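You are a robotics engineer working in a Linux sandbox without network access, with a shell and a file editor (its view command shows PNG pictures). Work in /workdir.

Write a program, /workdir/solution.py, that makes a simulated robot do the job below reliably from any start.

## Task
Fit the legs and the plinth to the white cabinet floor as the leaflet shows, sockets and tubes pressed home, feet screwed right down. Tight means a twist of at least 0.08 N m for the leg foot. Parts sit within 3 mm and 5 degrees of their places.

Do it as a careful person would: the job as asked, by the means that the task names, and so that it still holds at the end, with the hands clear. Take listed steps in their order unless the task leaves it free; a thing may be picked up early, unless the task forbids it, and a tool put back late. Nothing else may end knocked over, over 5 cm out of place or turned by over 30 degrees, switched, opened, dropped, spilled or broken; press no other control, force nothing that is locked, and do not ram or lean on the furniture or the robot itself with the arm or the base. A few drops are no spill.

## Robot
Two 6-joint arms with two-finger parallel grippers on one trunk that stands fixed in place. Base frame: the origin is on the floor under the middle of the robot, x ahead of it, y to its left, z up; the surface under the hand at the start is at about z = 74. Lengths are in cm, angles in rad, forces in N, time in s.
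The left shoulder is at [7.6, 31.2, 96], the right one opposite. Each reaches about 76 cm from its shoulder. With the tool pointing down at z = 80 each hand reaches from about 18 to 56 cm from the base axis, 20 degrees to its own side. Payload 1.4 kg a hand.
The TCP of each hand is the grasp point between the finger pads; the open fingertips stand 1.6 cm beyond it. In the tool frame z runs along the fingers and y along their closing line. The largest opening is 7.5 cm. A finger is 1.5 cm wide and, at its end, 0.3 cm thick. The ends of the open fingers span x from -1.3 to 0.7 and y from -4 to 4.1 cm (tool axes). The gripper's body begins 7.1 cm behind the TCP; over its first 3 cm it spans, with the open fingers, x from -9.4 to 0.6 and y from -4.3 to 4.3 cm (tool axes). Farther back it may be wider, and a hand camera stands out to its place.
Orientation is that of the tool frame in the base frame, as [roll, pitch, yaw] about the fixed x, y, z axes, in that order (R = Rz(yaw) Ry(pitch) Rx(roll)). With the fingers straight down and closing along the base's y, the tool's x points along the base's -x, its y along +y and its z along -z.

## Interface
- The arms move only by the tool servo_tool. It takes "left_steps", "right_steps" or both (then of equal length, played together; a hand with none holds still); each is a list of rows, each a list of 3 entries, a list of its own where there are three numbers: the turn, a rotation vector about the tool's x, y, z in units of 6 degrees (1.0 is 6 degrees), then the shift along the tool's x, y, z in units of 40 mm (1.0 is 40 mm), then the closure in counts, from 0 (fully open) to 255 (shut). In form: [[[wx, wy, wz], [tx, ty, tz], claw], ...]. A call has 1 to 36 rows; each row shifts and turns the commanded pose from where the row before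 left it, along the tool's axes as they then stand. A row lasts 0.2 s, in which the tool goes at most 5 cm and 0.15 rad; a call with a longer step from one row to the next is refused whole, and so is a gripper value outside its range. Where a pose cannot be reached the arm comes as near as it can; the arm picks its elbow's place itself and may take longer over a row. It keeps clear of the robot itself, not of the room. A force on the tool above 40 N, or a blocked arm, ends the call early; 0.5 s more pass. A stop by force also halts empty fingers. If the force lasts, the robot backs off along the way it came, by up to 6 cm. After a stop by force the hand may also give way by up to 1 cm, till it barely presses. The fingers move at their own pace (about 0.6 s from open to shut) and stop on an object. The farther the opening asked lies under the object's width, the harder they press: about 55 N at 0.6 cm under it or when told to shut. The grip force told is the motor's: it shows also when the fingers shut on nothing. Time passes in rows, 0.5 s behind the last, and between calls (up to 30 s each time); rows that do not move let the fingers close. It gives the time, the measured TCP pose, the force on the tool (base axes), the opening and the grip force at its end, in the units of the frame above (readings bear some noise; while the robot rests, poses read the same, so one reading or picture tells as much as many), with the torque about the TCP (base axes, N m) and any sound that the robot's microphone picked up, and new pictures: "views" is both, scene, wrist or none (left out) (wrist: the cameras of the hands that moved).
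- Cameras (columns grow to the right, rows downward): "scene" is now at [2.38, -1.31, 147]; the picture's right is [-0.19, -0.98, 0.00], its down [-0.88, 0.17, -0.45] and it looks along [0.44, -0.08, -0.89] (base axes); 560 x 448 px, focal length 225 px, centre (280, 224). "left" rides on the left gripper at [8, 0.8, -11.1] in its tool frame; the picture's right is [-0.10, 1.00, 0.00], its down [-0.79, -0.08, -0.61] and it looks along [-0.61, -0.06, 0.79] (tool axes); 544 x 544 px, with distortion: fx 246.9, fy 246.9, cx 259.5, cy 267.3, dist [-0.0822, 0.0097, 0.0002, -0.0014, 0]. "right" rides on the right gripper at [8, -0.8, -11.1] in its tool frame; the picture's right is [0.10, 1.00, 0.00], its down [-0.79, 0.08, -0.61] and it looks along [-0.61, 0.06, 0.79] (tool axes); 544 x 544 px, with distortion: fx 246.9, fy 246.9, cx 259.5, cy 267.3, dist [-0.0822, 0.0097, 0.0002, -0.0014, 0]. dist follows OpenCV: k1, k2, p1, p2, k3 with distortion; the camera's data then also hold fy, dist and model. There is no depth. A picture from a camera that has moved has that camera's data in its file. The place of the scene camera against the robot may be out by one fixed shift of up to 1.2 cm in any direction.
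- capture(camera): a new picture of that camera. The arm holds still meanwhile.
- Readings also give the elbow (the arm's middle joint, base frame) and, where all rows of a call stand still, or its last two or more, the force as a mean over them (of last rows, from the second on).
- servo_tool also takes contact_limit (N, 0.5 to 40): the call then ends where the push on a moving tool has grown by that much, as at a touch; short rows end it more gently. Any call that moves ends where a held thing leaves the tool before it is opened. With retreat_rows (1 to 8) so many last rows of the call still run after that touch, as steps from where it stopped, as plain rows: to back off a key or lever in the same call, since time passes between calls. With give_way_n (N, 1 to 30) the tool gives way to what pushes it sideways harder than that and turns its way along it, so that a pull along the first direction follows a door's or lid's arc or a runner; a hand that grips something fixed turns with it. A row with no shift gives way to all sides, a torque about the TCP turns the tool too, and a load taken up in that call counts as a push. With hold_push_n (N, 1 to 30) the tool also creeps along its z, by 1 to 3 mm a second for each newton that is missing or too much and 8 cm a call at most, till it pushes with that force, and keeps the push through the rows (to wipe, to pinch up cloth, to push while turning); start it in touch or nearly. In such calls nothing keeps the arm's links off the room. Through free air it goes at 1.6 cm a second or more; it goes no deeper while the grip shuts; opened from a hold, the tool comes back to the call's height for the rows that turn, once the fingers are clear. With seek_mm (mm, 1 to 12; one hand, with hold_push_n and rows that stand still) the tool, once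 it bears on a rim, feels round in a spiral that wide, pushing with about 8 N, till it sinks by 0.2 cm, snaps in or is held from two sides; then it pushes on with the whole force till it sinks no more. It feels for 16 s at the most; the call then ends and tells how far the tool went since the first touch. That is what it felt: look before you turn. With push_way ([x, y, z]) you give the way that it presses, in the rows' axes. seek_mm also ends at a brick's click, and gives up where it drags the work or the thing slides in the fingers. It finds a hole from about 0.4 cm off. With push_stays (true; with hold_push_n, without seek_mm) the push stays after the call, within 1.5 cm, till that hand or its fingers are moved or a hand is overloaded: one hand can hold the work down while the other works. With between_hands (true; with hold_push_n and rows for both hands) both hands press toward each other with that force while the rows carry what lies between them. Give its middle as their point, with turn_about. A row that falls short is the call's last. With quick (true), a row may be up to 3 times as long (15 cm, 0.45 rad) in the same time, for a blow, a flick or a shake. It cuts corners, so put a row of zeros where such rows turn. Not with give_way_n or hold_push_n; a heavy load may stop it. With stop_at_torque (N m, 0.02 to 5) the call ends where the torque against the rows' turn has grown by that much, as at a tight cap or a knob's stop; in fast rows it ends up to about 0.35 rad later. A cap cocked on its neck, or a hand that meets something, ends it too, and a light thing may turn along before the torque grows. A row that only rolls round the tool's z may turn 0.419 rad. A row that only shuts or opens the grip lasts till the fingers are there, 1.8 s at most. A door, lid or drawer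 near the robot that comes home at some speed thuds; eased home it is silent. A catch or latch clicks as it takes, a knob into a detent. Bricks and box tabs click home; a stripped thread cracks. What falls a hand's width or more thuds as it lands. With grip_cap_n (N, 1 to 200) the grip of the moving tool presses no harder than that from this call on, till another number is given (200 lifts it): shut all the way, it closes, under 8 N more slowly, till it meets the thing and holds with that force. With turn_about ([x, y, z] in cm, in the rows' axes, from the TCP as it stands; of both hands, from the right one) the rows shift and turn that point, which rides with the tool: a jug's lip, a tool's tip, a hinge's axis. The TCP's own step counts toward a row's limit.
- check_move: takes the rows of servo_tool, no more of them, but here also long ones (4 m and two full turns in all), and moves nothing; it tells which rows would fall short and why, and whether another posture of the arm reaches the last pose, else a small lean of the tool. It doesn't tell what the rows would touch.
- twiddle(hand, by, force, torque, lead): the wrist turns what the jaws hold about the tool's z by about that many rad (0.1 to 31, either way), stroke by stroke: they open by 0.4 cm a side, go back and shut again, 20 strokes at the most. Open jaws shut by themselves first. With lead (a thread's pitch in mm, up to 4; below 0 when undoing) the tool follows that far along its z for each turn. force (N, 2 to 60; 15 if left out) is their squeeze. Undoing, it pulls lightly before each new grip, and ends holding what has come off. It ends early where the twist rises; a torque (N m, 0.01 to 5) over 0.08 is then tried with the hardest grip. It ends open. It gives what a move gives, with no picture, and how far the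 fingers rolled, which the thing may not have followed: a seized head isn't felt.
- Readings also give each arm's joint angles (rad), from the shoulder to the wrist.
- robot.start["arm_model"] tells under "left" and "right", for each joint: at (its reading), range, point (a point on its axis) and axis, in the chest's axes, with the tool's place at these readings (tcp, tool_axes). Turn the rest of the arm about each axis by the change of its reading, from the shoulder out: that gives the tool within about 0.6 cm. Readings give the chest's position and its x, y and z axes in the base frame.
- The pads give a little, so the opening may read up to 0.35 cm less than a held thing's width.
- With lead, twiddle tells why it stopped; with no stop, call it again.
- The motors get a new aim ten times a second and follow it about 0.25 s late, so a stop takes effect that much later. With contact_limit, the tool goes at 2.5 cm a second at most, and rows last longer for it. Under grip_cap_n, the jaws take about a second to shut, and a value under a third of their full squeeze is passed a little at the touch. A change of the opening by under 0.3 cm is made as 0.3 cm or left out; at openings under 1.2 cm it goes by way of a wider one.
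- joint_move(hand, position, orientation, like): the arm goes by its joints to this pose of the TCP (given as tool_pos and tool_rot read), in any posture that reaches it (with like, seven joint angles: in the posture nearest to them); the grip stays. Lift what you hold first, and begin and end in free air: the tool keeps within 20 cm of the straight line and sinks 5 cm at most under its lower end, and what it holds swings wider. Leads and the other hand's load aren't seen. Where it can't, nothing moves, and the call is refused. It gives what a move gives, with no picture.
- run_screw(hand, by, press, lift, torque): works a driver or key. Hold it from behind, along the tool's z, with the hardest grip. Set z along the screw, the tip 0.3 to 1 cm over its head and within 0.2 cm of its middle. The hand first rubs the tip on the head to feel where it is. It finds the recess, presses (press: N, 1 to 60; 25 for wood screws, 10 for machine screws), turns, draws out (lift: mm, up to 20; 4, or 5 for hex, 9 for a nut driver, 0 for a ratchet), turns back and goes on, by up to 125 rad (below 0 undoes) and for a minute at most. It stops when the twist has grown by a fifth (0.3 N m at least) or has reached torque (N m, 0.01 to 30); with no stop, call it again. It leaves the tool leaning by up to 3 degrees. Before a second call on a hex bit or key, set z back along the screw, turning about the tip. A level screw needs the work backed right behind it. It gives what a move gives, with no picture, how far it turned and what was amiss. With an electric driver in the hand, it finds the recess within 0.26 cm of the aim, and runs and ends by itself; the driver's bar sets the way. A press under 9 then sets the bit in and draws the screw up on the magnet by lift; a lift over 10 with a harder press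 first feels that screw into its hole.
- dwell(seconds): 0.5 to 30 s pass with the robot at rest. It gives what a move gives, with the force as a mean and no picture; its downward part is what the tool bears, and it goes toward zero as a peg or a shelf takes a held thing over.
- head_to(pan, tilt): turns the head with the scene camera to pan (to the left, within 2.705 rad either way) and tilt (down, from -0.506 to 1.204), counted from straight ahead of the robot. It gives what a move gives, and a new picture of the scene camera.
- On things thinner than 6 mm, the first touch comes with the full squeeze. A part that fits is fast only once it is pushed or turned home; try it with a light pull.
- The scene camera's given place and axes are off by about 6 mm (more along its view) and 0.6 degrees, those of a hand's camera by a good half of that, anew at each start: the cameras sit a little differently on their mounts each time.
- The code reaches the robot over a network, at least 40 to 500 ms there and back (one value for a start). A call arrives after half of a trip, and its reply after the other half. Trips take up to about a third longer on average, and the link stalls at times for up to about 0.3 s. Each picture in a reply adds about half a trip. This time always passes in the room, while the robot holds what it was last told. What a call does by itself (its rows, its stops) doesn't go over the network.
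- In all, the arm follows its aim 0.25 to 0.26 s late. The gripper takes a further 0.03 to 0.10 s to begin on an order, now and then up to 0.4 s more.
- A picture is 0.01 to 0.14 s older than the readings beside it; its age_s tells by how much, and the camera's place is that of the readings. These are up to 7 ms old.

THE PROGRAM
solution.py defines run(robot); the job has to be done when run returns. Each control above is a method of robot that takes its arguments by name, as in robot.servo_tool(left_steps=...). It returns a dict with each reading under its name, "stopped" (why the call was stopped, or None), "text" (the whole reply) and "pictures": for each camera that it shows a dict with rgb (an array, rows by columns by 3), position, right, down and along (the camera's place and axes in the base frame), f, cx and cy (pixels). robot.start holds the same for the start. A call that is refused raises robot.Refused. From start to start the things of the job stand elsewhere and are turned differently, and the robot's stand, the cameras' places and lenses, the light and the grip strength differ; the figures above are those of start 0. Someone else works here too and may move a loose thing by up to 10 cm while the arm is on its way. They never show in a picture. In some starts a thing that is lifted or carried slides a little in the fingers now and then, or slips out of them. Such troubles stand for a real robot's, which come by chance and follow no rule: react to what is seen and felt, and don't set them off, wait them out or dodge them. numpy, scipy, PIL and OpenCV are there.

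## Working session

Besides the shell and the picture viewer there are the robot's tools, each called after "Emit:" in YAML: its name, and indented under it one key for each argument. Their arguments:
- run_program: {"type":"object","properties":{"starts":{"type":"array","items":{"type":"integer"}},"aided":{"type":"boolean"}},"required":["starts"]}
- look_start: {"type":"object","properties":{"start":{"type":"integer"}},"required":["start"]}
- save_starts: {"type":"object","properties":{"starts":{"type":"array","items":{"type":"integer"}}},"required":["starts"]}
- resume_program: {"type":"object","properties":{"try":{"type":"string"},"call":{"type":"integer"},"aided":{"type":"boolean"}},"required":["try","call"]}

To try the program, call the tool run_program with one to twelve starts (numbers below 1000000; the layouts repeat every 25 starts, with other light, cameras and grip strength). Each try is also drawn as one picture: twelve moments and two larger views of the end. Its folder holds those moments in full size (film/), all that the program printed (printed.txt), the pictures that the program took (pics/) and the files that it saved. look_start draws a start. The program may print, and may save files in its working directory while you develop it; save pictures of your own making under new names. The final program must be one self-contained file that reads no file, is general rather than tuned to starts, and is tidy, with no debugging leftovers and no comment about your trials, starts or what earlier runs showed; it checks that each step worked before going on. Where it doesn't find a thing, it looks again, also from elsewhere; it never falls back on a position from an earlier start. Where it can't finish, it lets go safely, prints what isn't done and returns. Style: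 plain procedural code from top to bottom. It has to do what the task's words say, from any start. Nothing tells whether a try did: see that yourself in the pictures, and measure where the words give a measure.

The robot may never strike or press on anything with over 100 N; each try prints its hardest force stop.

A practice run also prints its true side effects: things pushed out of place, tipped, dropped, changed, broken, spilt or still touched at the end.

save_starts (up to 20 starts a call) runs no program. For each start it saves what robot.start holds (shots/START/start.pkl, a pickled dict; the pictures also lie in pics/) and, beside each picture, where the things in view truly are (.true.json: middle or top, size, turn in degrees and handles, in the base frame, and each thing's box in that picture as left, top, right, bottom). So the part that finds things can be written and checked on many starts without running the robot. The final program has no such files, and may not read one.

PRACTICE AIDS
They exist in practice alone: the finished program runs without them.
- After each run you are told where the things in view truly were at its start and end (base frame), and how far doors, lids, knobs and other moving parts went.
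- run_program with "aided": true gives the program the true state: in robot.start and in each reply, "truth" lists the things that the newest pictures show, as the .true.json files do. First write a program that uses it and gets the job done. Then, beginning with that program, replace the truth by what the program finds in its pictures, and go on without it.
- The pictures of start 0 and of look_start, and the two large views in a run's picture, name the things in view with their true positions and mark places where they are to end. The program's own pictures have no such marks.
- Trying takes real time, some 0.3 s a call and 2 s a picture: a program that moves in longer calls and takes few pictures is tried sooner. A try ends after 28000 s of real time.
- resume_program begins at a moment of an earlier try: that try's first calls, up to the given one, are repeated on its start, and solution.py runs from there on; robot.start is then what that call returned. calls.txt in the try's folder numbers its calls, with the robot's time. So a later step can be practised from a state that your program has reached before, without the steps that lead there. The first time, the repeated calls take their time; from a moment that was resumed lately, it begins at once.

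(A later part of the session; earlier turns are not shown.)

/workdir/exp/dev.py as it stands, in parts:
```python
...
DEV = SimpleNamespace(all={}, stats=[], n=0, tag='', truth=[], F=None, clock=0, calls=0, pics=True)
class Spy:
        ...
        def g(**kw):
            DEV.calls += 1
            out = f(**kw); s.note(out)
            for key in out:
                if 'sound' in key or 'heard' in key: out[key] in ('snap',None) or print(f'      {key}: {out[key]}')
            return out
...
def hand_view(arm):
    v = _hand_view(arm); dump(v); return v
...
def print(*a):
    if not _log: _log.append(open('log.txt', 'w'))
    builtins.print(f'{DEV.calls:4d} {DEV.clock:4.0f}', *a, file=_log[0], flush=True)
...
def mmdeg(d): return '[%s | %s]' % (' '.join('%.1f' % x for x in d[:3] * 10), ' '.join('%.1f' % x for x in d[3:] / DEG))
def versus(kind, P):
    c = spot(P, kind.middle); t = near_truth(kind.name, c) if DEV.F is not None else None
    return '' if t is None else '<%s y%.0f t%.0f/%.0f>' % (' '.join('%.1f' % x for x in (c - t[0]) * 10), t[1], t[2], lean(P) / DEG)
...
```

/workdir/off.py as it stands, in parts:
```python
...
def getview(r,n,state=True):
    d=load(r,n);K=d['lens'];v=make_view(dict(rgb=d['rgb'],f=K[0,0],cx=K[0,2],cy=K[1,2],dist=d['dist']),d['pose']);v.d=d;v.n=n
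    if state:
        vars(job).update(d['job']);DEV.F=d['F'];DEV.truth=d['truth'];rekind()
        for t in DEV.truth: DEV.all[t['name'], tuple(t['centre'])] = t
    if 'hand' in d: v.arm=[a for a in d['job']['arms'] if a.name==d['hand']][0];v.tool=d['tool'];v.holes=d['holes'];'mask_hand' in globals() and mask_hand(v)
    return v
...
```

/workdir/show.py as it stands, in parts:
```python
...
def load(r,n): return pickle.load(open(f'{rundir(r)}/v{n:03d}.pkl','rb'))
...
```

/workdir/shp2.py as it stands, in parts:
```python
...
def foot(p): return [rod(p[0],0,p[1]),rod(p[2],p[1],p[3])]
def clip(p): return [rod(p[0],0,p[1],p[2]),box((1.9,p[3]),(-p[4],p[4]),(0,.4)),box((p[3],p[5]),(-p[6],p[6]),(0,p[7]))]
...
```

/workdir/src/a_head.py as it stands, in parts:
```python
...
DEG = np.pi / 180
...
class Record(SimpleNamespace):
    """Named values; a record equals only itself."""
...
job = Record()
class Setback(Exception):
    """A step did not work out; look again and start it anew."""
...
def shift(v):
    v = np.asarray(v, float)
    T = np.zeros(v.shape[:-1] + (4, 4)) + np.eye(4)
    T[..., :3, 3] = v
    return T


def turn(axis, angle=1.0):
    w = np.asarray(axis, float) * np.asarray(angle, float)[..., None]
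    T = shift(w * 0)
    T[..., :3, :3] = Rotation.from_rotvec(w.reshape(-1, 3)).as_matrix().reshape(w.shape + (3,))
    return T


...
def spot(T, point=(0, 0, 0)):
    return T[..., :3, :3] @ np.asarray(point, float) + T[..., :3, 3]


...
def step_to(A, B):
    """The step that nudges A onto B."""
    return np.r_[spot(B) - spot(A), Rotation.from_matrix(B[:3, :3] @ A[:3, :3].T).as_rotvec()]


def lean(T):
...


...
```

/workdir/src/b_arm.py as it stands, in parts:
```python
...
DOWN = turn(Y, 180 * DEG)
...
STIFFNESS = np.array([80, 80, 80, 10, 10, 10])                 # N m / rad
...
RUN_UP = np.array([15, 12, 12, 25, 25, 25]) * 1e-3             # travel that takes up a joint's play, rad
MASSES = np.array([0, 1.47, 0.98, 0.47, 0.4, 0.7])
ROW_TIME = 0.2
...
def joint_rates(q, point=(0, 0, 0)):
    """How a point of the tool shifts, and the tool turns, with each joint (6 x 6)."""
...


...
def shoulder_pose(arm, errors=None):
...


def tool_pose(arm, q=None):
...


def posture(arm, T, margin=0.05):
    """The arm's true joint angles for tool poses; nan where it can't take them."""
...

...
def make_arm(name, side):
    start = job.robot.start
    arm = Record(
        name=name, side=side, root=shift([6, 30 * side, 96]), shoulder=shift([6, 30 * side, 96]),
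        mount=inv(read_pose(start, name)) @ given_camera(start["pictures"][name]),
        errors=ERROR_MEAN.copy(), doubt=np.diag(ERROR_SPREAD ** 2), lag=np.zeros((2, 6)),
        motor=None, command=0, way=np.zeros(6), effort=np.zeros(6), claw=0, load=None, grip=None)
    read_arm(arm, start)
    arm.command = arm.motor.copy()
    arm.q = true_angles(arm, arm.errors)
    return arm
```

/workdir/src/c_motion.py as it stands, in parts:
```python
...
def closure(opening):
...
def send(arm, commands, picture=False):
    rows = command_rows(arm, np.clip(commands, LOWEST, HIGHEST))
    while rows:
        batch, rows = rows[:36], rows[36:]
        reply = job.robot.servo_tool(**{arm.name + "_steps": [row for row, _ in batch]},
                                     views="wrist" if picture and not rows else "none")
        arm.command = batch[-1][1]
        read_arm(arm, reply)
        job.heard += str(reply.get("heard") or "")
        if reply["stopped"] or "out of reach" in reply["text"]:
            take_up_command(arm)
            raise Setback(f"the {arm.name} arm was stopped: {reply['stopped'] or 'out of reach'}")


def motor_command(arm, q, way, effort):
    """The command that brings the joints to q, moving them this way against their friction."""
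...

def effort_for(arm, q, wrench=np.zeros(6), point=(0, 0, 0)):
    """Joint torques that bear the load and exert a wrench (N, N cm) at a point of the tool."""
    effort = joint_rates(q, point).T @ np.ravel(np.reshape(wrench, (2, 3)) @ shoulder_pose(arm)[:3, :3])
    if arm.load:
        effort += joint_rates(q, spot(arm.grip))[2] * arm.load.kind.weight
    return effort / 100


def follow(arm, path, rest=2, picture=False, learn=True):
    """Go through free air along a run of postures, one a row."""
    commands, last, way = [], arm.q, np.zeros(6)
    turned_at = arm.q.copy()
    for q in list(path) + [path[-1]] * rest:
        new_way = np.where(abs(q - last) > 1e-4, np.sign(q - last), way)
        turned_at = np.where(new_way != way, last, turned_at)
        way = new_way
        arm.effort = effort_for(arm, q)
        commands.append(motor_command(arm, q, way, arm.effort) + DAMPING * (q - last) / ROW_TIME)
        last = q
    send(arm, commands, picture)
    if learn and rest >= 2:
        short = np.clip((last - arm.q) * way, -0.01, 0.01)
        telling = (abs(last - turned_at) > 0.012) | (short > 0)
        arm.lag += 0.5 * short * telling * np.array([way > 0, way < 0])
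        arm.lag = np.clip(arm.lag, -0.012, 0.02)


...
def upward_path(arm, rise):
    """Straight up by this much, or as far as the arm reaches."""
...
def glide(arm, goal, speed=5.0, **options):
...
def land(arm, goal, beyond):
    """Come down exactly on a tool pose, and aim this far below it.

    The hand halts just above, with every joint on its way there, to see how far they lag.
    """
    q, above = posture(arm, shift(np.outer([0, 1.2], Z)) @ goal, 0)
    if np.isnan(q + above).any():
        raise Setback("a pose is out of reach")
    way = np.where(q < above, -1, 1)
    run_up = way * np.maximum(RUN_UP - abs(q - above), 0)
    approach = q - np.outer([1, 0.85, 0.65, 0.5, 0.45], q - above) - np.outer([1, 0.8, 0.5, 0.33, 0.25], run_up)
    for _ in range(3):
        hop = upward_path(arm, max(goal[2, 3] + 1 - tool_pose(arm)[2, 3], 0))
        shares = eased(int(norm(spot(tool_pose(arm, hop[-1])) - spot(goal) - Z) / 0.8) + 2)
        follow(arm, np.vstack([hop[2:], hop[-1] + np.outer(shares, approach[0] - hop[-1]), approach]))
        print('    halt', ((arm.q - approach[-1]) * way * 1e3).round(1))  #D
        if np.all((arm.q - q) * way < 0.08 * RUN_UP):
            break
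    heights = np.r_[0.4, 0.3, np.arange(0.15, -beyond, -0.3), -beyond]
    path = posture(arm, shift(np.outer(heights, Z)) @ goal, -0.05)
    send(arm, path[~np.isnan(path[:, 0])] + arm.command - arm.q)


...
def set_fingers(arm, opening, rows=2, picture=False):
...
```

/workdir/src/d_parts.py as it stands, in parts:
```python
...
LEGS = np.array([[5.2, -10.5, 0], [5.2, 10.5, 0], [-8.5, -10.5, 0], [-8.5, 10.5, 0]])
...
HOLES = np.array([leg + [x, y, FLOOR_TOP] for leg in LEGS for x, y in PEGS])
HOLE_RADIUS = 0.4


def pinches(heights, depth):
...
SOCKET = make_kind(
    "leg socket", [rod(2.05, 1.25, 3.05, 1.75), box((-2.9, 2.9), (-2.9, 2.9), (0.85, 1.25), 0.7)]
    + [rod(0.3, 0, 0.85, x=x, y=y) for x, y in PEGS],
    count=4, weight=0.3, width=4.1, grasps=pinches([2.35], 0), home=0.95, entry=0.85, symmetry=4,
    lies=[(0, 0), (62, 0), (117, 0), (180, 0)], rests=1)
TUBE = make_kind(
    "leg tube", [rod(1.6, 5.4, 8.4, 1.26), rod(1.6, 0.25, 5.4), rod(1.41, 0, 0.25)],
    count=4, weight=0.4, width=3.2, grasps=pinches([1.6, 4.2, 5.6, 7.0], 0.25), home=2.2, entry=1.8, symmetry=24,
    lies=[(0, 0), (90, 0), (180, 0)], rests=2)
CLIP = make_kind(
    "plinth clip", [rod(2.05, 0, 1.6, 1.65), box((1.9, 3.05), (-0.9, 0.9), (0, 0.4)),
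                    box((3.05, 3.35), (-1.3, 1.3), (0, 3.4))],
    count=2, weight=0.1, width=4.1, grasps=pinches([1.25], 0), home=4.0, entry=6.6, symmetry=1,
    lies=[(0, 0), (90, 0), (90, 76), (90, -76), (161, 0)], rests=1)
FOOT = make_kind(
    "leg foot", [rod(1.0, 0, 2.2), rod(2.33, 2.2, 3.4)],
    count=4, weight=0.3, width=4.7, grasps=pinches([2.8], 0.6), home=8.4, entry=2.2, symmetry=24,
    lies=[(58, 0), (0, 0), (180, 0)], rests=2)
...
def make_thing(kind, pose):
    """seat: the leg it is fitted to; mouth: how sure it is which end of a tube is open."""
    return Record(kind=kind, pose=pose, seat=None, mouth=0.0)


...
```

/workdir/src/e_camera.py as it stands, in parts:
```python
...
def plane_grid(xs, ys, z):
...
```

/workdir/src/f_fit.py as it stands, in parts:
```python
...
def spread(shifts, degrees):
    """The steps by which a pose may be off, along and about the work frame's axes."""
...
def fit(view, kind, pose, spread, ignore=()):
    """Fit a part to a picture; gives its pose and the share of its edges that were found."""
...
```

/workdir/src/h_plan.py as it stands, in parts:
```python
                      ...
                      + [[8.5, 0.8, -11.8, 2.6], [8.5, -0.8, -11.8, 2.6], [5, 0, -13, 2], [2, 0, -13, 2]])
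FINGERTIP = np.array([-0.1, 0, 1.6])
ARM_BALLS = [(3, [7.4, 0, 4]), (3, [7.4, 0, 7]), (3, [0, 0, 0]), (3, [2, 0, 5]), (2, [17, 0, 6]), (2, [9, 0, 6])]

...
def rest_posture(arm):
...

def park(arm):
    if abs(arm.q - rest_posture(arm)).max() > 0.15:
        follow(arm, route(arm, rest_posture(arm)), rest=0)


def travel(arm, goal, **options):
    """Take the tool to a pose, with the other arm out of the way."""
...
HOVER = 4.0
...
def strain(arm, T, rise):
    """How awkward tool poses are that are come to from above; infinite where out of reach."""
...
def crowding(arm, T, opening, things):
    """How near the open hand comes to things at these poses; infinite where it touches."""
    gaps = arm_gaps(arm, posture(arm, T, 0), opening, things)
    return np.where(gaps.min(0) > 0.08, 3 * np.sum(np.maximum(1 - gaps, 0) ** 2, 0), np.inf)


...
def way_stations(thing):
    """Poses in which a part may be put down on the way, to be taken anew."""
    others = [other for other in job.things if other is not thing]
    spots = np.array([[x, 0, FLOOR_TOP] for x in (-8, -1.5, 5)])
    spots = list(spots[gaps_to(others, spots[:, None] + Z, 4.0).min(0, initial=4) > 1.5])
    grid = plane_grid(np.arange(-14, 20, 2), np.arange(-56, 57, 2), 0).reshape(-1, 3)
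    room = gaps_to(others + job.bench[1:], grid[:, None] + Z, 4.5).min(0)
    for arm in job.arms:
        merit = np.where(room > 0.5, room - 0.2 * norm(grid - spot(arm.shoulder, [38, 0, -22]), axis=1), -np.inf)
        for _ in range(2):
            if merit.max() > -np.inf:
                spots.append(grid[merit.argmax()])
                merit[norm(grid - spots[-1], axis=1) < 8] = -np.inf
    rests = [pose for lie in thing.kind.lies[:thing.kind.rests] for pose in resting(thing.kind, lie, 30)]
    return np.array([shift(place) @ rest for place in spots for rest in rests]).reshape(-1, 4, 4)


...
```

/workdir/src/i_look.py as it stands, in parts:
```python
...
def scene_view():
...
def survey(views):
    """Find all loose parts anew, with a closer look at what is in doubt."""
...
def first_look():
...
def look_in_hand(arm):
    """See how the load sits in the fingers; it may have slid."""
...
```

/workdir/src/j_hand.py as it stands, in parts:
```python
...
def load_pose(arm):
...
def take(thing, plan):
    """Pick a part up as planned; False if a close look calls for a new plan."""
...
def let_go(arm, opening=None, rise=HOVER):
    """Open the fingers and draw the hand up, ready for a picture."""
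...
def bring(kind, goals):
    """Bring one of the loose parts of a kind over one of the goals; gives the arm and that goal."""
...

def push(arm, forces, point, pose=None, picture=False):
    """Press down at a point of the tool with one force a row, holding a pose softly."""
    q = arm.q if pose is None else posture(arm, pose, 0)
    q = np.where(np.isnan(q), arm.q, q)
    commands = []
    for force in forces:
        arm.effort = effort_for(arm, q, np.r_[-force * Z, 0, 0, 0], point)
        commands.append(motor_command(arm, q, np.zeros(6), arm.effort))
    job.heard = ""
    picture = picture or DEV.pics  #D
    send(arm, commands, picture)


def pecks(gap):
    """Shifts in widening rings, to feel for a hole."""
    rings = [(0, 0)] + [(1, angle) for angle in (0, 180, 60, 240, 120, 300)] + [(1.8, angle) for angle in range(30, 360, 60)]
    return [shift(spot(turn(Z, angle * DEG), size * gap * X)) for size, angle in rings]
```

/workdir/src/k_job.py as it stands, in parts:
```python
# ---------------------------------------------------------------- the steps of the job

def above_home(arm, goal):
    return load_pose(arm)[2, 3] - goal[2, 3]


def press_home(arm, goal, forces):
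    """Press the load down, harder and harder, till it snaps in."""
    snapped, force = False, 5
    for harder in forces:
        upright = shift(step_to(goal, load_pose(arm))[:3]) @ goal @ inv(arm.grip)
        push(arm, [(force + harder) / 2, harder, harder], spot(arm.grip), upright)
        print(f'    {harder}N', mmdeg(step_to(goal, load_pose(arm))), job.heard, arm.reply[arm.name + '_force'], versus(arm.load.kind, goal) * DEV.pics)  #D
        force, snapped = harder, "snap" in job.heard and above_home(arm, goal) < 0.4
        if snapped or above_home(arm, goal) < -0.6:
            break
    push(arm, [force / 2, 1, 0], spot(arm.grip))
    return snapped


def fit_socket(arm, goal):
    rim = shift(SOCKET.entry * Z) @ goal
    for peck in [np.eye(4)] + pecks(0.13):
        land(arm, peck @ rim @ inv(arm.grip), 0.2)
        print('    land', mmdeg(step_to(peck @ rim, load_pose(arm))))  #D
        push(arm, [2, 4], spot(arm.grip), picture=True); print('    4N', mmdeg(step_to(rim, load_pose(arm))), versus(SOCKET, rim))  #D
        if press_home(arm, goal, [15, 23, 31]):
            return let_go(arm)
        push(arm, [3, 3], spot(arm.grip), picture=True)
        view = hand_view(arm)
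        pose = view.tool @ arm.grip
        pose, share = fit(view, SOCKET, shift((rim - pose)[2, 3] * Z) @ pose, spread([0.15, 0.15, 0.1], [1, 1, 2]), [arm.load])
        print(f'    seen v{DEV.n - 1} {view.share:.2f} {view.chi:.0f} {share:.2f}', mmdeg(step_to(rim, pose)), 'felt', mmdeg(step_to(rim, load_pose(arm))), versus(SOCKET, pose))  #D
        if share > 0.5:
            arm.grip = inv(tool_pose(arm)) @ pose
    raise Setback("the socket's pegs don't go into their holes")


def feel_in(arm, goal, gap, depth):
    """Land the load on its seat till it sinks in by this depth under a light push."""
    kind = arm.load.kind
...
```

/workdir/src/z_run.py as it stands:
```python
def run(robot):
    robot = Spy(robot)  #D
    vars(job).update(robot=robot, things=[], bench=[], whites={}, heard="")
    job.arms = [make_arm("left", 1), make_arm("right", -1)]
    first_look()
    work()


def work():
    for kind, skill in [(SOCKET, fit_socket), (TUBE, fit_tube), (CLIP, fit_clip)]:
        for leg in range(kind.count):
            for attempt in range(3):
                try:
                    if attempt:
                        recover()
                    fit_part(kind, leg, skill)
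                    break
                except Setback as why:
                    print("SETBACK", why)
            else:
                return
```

View /workdir/v/a.png

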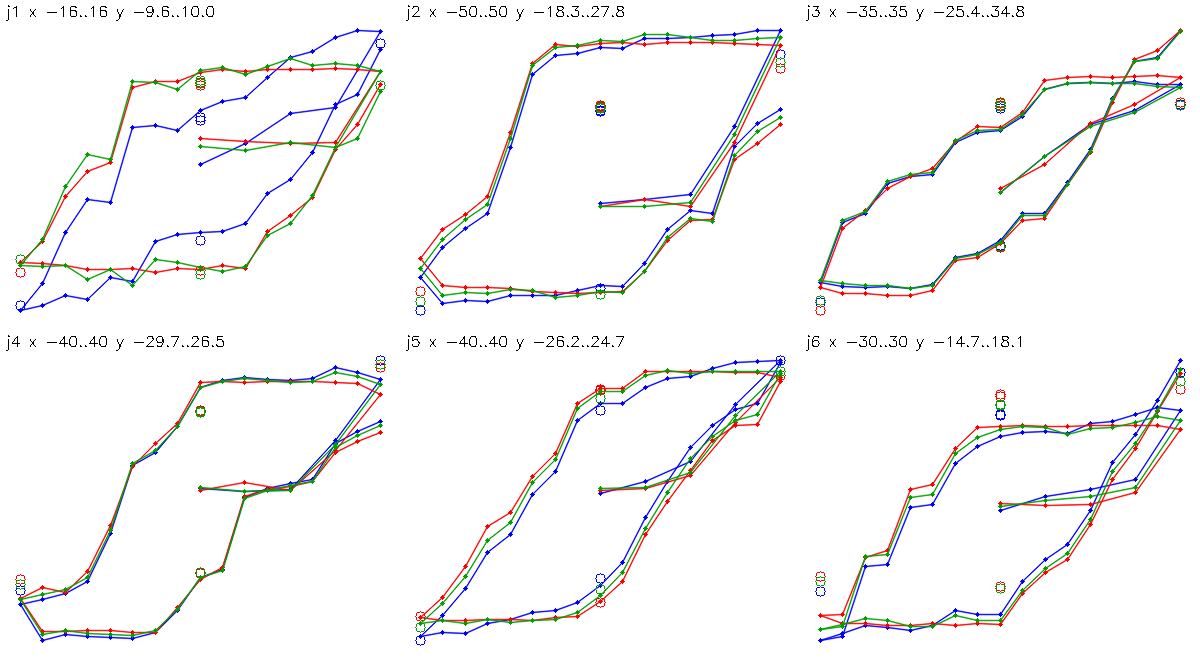

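```bash
cd /workdir
python3 - <<'E'
s=open('src/c_motion.py').read()
s=s.replace('''def follow(arm, path, rest=2, picture=False, learn=True):
    """Go through free air along a run of postures, one a row."""''','''def follow(arm, path, rest=2, picture=False, press=0):
    """Go along a run of postures, one a row: through free air, or pressing down."""''')
s=s.replace("arm.effort = effort_for(arm, q)\n","arm.effort = effort_for(arm, q, press)\n").replace("if learn and rest >= 2:","if rest >= 2 and not press:")
i=s.index('def effort_for');j=s.index('def follow')
s=s[:i]+'''def effort_for(arm, q, force, point=(0, 0, 1)):
    """Joint torques that bear the load and press down at a point of the tool, as far as they may."""
    effort = -force * shoulder_pose(arm)[2, :3] @ joint_rates(q, point)[:3] / 100
    effort /= max(abs(effort / STIFFNESS).max() / MOST_LEAD, 1)
    if arm.load:
        effort += joint_rates(q, spot(arm.grip, arm.load.kind.middle))[2] * arm.load.kind.weight / 100
    return effort


'''+s[j:]
s=s.replace('''                                     views="wrist" if picture and not rows else "none")''','''                                     views="wrist" if picture and not rows else "none", grip_cap_n=arm.squeeze)''')
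s=s.replace("        print('    halt', ((arm.q - approach[-1]) * way * 1e3).round(1))  #D\n","").replace("for _ in range(3):\n        hop","for _ in range(2):\n        hop").replace("0.08 * RUN_UP","0.15 * RUN_UP")
open('src/c_motion.py','w').write(s)
s=open('src/b_arm.py').read()
s=s.replace("MASSES =","MOST_LEAD = 0.33                                               # of a command over its joint, rad\nMASSES =").replace("claw=0, load","claw=0, squeeze=200, load")
open('src/b_arm.py','w').write(s)
s=open('src/d_parts.py').read()
s=s.replace('''"""seat: the leg it is fitted to; mouth: how sure it is which end of a tube is open."""
    return Record(kind=kind, pose=pose, seat=None, mouth=0.0)''','''"""seat: the leg it sits on; fast: pressed or screwed home; mouth: how sure a tube's open end is."""
    return Record(kind=kind, pose=pose, seat=None, fast=False, mouth=0.0)''')
open('src/d_parts.py','w').write(s)
s=open('src/j_hand.py').read()
s=s[:s.index('def push(')]+'''def push(arm, forces, point, pose=None, picture=False):
    """Press down at a point of the tool, with one force a row, on the way to a pose."""
    q = arm.q if pose is None else posture(arm, pose, -0.05)
    q = np.where(np.isnan(q), arm.q, q)
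    commands = []
    for force in forces:
        arm.effort = effort_for(arm, q, force, point)
        commands.append(motor_command(arm, q, np.clip((q - arm.q) / 0.005, -1, 1), arm.effort))
    picture = picture or DEV.pics  #D
    send(arm, commands, picture)


def best_aim(misses):
    """The shift from its reckoned place at which a hole most likely is, after these misses."""
    grid = plane_grid(*[np.linspace(-0.5, 0.5, 41)] * 2, 0).reshape(-1, 3)
    chance = (1 + (norm(grid, axis=1) / 0.13) ** 2) ** -2.5
    for miss in misses:
        chance *= 1 - 0.85 * np.exp(-(norm((grid - miss)[:, :2], axis=1) / 0.09) ** 2)
    return shift(grid[chance.argmax()])


'''
open('src/j_hand.py','w').write(s)
open('src/k_job.py','w').write('''# ---------------------------------------------------------------- the steps of the job

def seats(kind, leg):
    return shift(LEGS[leg] + kind.home * Z) @ turn(Z, np.arange(kind.symmetry) * 2 * np.pi / kind.symmetry)


def feel_in(arm, goal, depth, force):
    """Set the load on its seat again and again, till a push sinks it by this depth."""
    kind, misses = arm.load.kind, []
    rim = shift(kind.entry * Z) @ goal
    for attempt in range(1, 31):
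        land(arm, best_aim(misses) @ rim @ inv(arm.grip), 0.25)
        miss = step_to(rim, load_pose(arm))[:3]
        push(arm, [force / 2, force, force], spot(arm.grip), shift([*miss[:2], -1.5 * depth]) @ rim @ inv(arm.grip))
        print('    land', (spot(best_aim(misses))[:2] * 10).round(1), (miss * 10).round(1), mmdeg(step_to(rim, load_pose(arm))), versus(kind, rim) * DEV.pics, job.heard)  #D
        misses.append(step_to(rim, load_pose(arm))[:3])
        if misses[-1][2] < -depth:
            return
        push(arm, [force / 3, 0], spot(arm.grip))
        if attempt % 6 == 0:
            follow(arm, upward_path(arm, 1.5), picture=True)
            look_in_hand(arm)
    raise Setback(f"the {kind.name} does not go onto its seat")


def press_in_grip(arm, goal, forces):
    """Press the load down, harder and harder; tells whether it snapped in."""
    force = 5
    for harder in forces:
        if "snap" not in job.heard:
            upright = shift(step_to(goal, load_pose(arm))[:3] * [1, 1, 0]) @ goal @ inv(arm.grip)
            push(arm, [(force + harder) / 2, harder, harder], spot(arm.grip), upright)
            print(f'    {harder}N', mmdeg(step_to(goal, load_pose(arm))), job.heard, arm.reply[arm.name + '_force'][2], versus(arm.load.kind, goal) * DEV.pics)  #D
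            force = harder
    push(arm, [force / 2, 1, 0], spot(arm.grip))
    return "snap" in job.heard


def set_socket(arm, goal):
    feel_in(arm, goal, 0.2, 14)
    return press_in_grip(arm, goal, [21])


def set_tube(arm, goal):
    feel_in(arm, goal, 0.5, 4)
    return press_in_grip(arm, goal, [9, 14, 19])


def set_clip(arm, goal):
    feel_in(arm, goal, 0.5, 3)
    glide(arm, shift(-0.2 * Z) @ goal @ inv(arm.grip), 3, press=2)
    press_in_grip(arm, goal, [7])
    return True


def set_foot(arm, goal):
    feel_in(arm, goal, -0.3, 3)
    return False


def set_part(kind, leg, skill):
    """Bring a loose part onto its seat, let go of it and see that it sits there."""
    arm, goal = bring(kind, seats(kind, leg))
    thing, job.heard = arm.load, ""
    thing.fast = skill(arm, goal)
    let_go(arm, rise=HOVER + 4 * (kind is CLIP))
    view = hand_view(arm)
    pose, share = fit(view, kind, shift((thing.pose - goal)[2, 3] * Z) @ goal, spread([0.05, 0.05, 0.3], [1, 1, 3]), [thing])
    print(f'  SET {kind.name} {leg} fast {thing.fast} v{DEV.n - 1} {share:.2f}', mmdeg(step_to(goal, pose)), versus(kind, goal))  #D
    if share < 0.45:
        raise Setback(f"the {kind.name} does not sit on its seat")
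    thing.seat, thing.pose = leg, goal if thing.fast else pose
    return thing


def press_home(thing):
    """Press a socket by its plate, or a tube by its rim, with both fingertips till it snaps in."""
    height, opening = (1.25, 4.7) if thing.kind is SOCKET else (TUBE.height, 2.55)
    around, slant = (a.ravel() * DEG for a in np.meshgrid(np.arange(0, 360, 10), np.arange(-50, 51, 5)))
    tips = np.c_[np.clip(-5 * slant, -0.6, 0.5), 0 * slant, 0 * slant + 1.55]
    poses = shift(spot(thing.pose, height * Z)) @ turn(Z, around) @ turn(Y, slant) @ DOWN @ shift(-tips)
    others = [other for other in job.things if other is not thing]
    costs = np.array([strain(arm, poses, HOVER) + 4 * slant ** 2 + parked(arm) for arm in job.arms])
    for arm, row in zip(job.arms, costs):
        row[np.isfinite(row)] += crowding(arm, poses[np.isfinite(row)], opening, others)
    if np.isinf(costs.min()):
        raise Setback("the fingertips don't reach")
    a, best = np.unravel_index(costs.argmin(), costs.shape)
    arm, job.heard = job.arms[a], ""
    arm.claw = closure(opening)
    travel(arm, shift(HOVER * Z) @ poses[best])
    for _ in range(4):
        land(arm, shift(0.2 * Z) @ poses[best], 0)
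        if abs(spot(inv(poses[best]) @ tool_pose(arm))[1]) < 0.12:
            break
    home = shift((thing.kind.home - thing.pose[2, 3]) * Z) @ poses[best]
    for forces in ([2, 5, 9, 14], [19, 24, 29, 29], [18, 8, 2, 0]):
        push(arm, forces, tips[best], home if forces[-1] else None)
        print(f'    tips {forces[-1]}N slant {slant[best] / DEG:.0f} open {arm.opening}', mmdeg(step_to(home, tool_pose(arm))), job.heard, arm.reply[arm.name + '_force'][2], versus(thing.kind, seats(thing.kind, thing.seat)[0]) * DEV.pics)  #D
        if norm(step_to(home, tool_pose(arm))[:3]) > 1.0:
            raise Setback(f"the fingertips slid off the {thing.kind.name}")
    follow(arm, upward_path(arm, HOVER), rest=0)
    thing.fast = "snap" in job.heard
    if thing.fast:
        thing.pose = max(seats(thing.kind, thing.seat), key=lambda seat: seat[:3, 0] @ thing.pose[:3, 0])


def plan_stroke(foot):
    """The arm, its grasp and the angles of the longest easy stroke that turns a foot clockwise."""
    others = [other for other in job.things if other is not foot]
    angles = np.arange(36) * -10 * DEG
    best = Record(merit=0)
    for arm, slant in product(job.arms, np.arange(-40, 51, 5) * DEG):
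        grasp = shift(2.8 * Z) @ turn(Y, -slant) @ DOWN @ shift([0.3, 0, -0.4])
        poses = shift(spot(foot.pose)) @ turn(Z, angles) @ grasp
        costs = strain(arm, shift((FOOT.home - foot.pose[2, 3]) * Z) @ poses, 4.0)
        costs[np.isfinite(costs)] += crowding(arm, poses[np.isfinite(costs)], 7.0, others)
        for first, count in product(range(36), range(4, 21)):
            span = np.take(costs, range(first, first + count), mode="wrap")
            merit = (count - 1) / (count + 6) / (1 + 0.1 * span.max() + 0.1 * span.mean() + 0.05 * parked(arm))
            if merit > best.merit:
                best = Record(merit=merit, arm=arm, grasp=grasp, angles=angles[first] + angles[[0, count - 1]])
    if not best.merit:
        raise Setback("no hand can turn the foot")
    return best.arm, best.grasp, best.angles


def screw_down(foot):
    arm, grasp, (first, last) = plan_stroke(foot)
    print(f'  stroke {arm.name} slant {lean(grasp @ DOWN) / DEG:.0f} span {(first - last) / DEG:.0f}')  #D
    speeds = np.minimum(*[np.arange(1, (first - last) / 0.13 + 4)[::way] for way in (1, -1)]).clip(0, 3)
    shares = np.r_[0, np.cumsum(speeds) / speeds.sum()]
    circle = turn(Z, first + (last - first) * shares) @ grasp
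    helix = shift(np.outer(shares * (last - first) / (2 * np.pi) * PITCH, Z)) @ circle
    arm.claw = closure(6.5)
    place = shift(LEGS[foot.seat] + foot.pose[2, 3] * Z)
    travel(arm, shift(1.8 * Z) @ place @ circle[0])
    land(arm, place @ circle[0], 0)
    tight = 0
    for stroke in range(int(12 * 2 * np.pi / (first - last))):
        arm.squeeze = [20, 20, 30, 40, 200, 200][tight]
        set_fingers(arm, 0, 4)
        a = step_to(place @ circle[0], tool_pose(arm)), arm.opening, arm.reply[arm.name + '_grip_force']  #D
        follow(arm, posture(arm, place @ helix, -0.05), rest=1, press=3)
        b = step_to(place @ helix[-1], tool_pose(arm)), arm.opening, arm.reply[arm.name + '_moment'][2]  #D
        set_fingers(arm, 6.5, 1)
        follow(arm, posture(arm, place @ circle[::-1], -0.05), picture=True)
        pose, share = fit(hand_view(arm), FOOT, place, spread([0.05, 0.05, 0.3], [1, 1, 0]), [foot])
        print(f'    {stroke} v{DEV.n - 1} shut', mmdeg(a[0])[:-15], *a[1:], 'end', mmdeg(b[0]), *b[1:], f'z {pose[2, 3]:.2f} {share:.2f}', versus(FOOT, pose))  #D
        if share < 0.35:
            raise Setback("the foot has left its tube")
        foot.pose = place = shift(LEGS[foot.seat] + pose[2, 3] * Z)
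        tight += pose[2, 3] < FOOT.home + 0.15
        if tight > 5:
            break
    arm.squeeze, foot.fast = 200, True
    follow(arm, upward_path(arm, HOVER), rest=0)


def recover():
    """After a setback: free the hands and find all loose parts anew."""
    for arm in job.arms:
        arm.squeeze = 200
        push(arm, [0], Z)
        if arm.load and arm.opening < 0.25:
            arm.load = None
        if arm.load:
            follow(arm, upward_path(arm, arm.load.kind.entry + 2))
            places = way_stations(arm.load)
            place = places[strain(arm, places @ inv(arm.grip), HOVER).argmin()]
            travel(arm, shift(HOVER * Z) @ place @ inv(arm.grip))
            land(arm, place @ inv(arm.grip), 0.2)
            let_go(arm)
    survey([scene_view()])


''')
open('src/z_run.py','w').write('''def run(robot):
    robot = Spy(robot)  #D
    vars(job).update(robot=robot, things=[], bench=[], whites={}, heard="")
    job.arms = [make_arm("left", 1), make_arm("right", -1)]
    first_look()
    work()


def seated(kind, leg):
    return next((thing for thing in job.things if thing.kind is kind and thing.seat == leg), None)


def work():
    for kind, skill, finish in [(SOCKET, set_socket, press_home), (TUBE, set_tube, press_home), (CLIP, set_clip, None), (FOOT, set_foot, screw_down)]:
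        for leg in range(2):
            for attempt in range(3):
                try:
                    thing = seated(kind, leg) or set_part(kind, leg, skill)
                    if not thing.fast:
                        finish(thing)
                    if thing.fast:
                        break
                except Setback as why:
                    print("SETBACK", why)
                    if attempt == 1: break
                    recover()
            if kind in (SOCKET, TUBE) and not (seated(kind, leg) and seated(kind, leg).fast):
                return
''')
s=open('src/h_plan.py').read()
s=s.replace('''def park(arm):
    if abs(arm.q - rest_posture(arm)).max() > 0.15:''','''def parked(arm):
    return abs(arm.q - rest_posture(arm)).max() < 0.15


def park(arm):
    if not parked(arm):''').replace("FINGERTIP = np.array([-0.1, 0, 1.6])\n","")
s=s.replace('''infinite where it touches."""
''','''infinite where it touches."""
    if not len(T):
        return 0.0
''')
open('src/h_plan.py','w').write(s)
s=open('src/d_parts.py').read()
s=s.replace("HOLE_RADIUS = 0.4\n","HOLE_RADIUS = 0.4\nPITCH = 0.3\n")
open('src/d_parts.py','w').write(s)
E
cat > t.py <<'E'
from off import *
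for r,n in [('020_start10',54),('020_start19',63)]:
    v=getview(r,n)
    for leg in range(4):
        f=make_thing(FOOT,shift(LEGS[leg]+10.6*Z));t=time.time()
        try: arm,g,a=plan_stroke(f);print(leg,arm.name,lean(g@DOWN)/DEG,a/DEG,time.time()-t)
        except Setback as e: print(e)
E
python3 t.py; python3 build.py dev
```

```text
0 right 0.0 [-230. -420.] 0.3486478328704834
1 left 4.999999999999918 [-290. -480.] 0.34420347213745117
2 right 0.0 [-220. -410.] 0.34557342529296875
3 right 9.999999999999975 [-200. -390.] 0.3574831485748291
0 right 40.000000000000014 [-290. -420.] 0.3054466247558594
1 right 45.00000000000002 [-290. -380.] 0.29279470443725586
2 right 0.0 [-260. -450.] 0.314471960067749
3 right 9.999999999999975 [-240. -410.] 0.3625483512878418
1906 lines
```

```bash
cd /workdir && ls && wc -l src/*.py exp/dev.py && ls runs | tail -5 && df -h . | tail -1
```

```text
build.py
cal.py
cal2.py
cal3.py
det.py
exp
mont.py
mouth.txt
off.py
pics
plot.py
poses.pkl
runs
s1.txt
s2.txt
sg.py
shapes.pkl
shots
show.py
shp.py
shp2.py
simplan.py
solution.py
src
src_bak4
start0
t.py
v
zv.py
   86 src/a_head.py
  137 src/b_arm.py
  149 src/c_motion.py
  181 src/d_parts.py
  191 src/e_camera.py
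  103 src/f_fit.py
  290 src/g_find.py
  189 src/h_plan.py
  192 src/i_look.py
   93 src/j_hand.py
  176 src/k_job.py
   28 src/z_run.py
   91 exp/dev.py
 1906 total
020_start19
020_start2
020_start3
021_start10
021_start2
/dev/vda        252G  4.7G   77G   6% /
```

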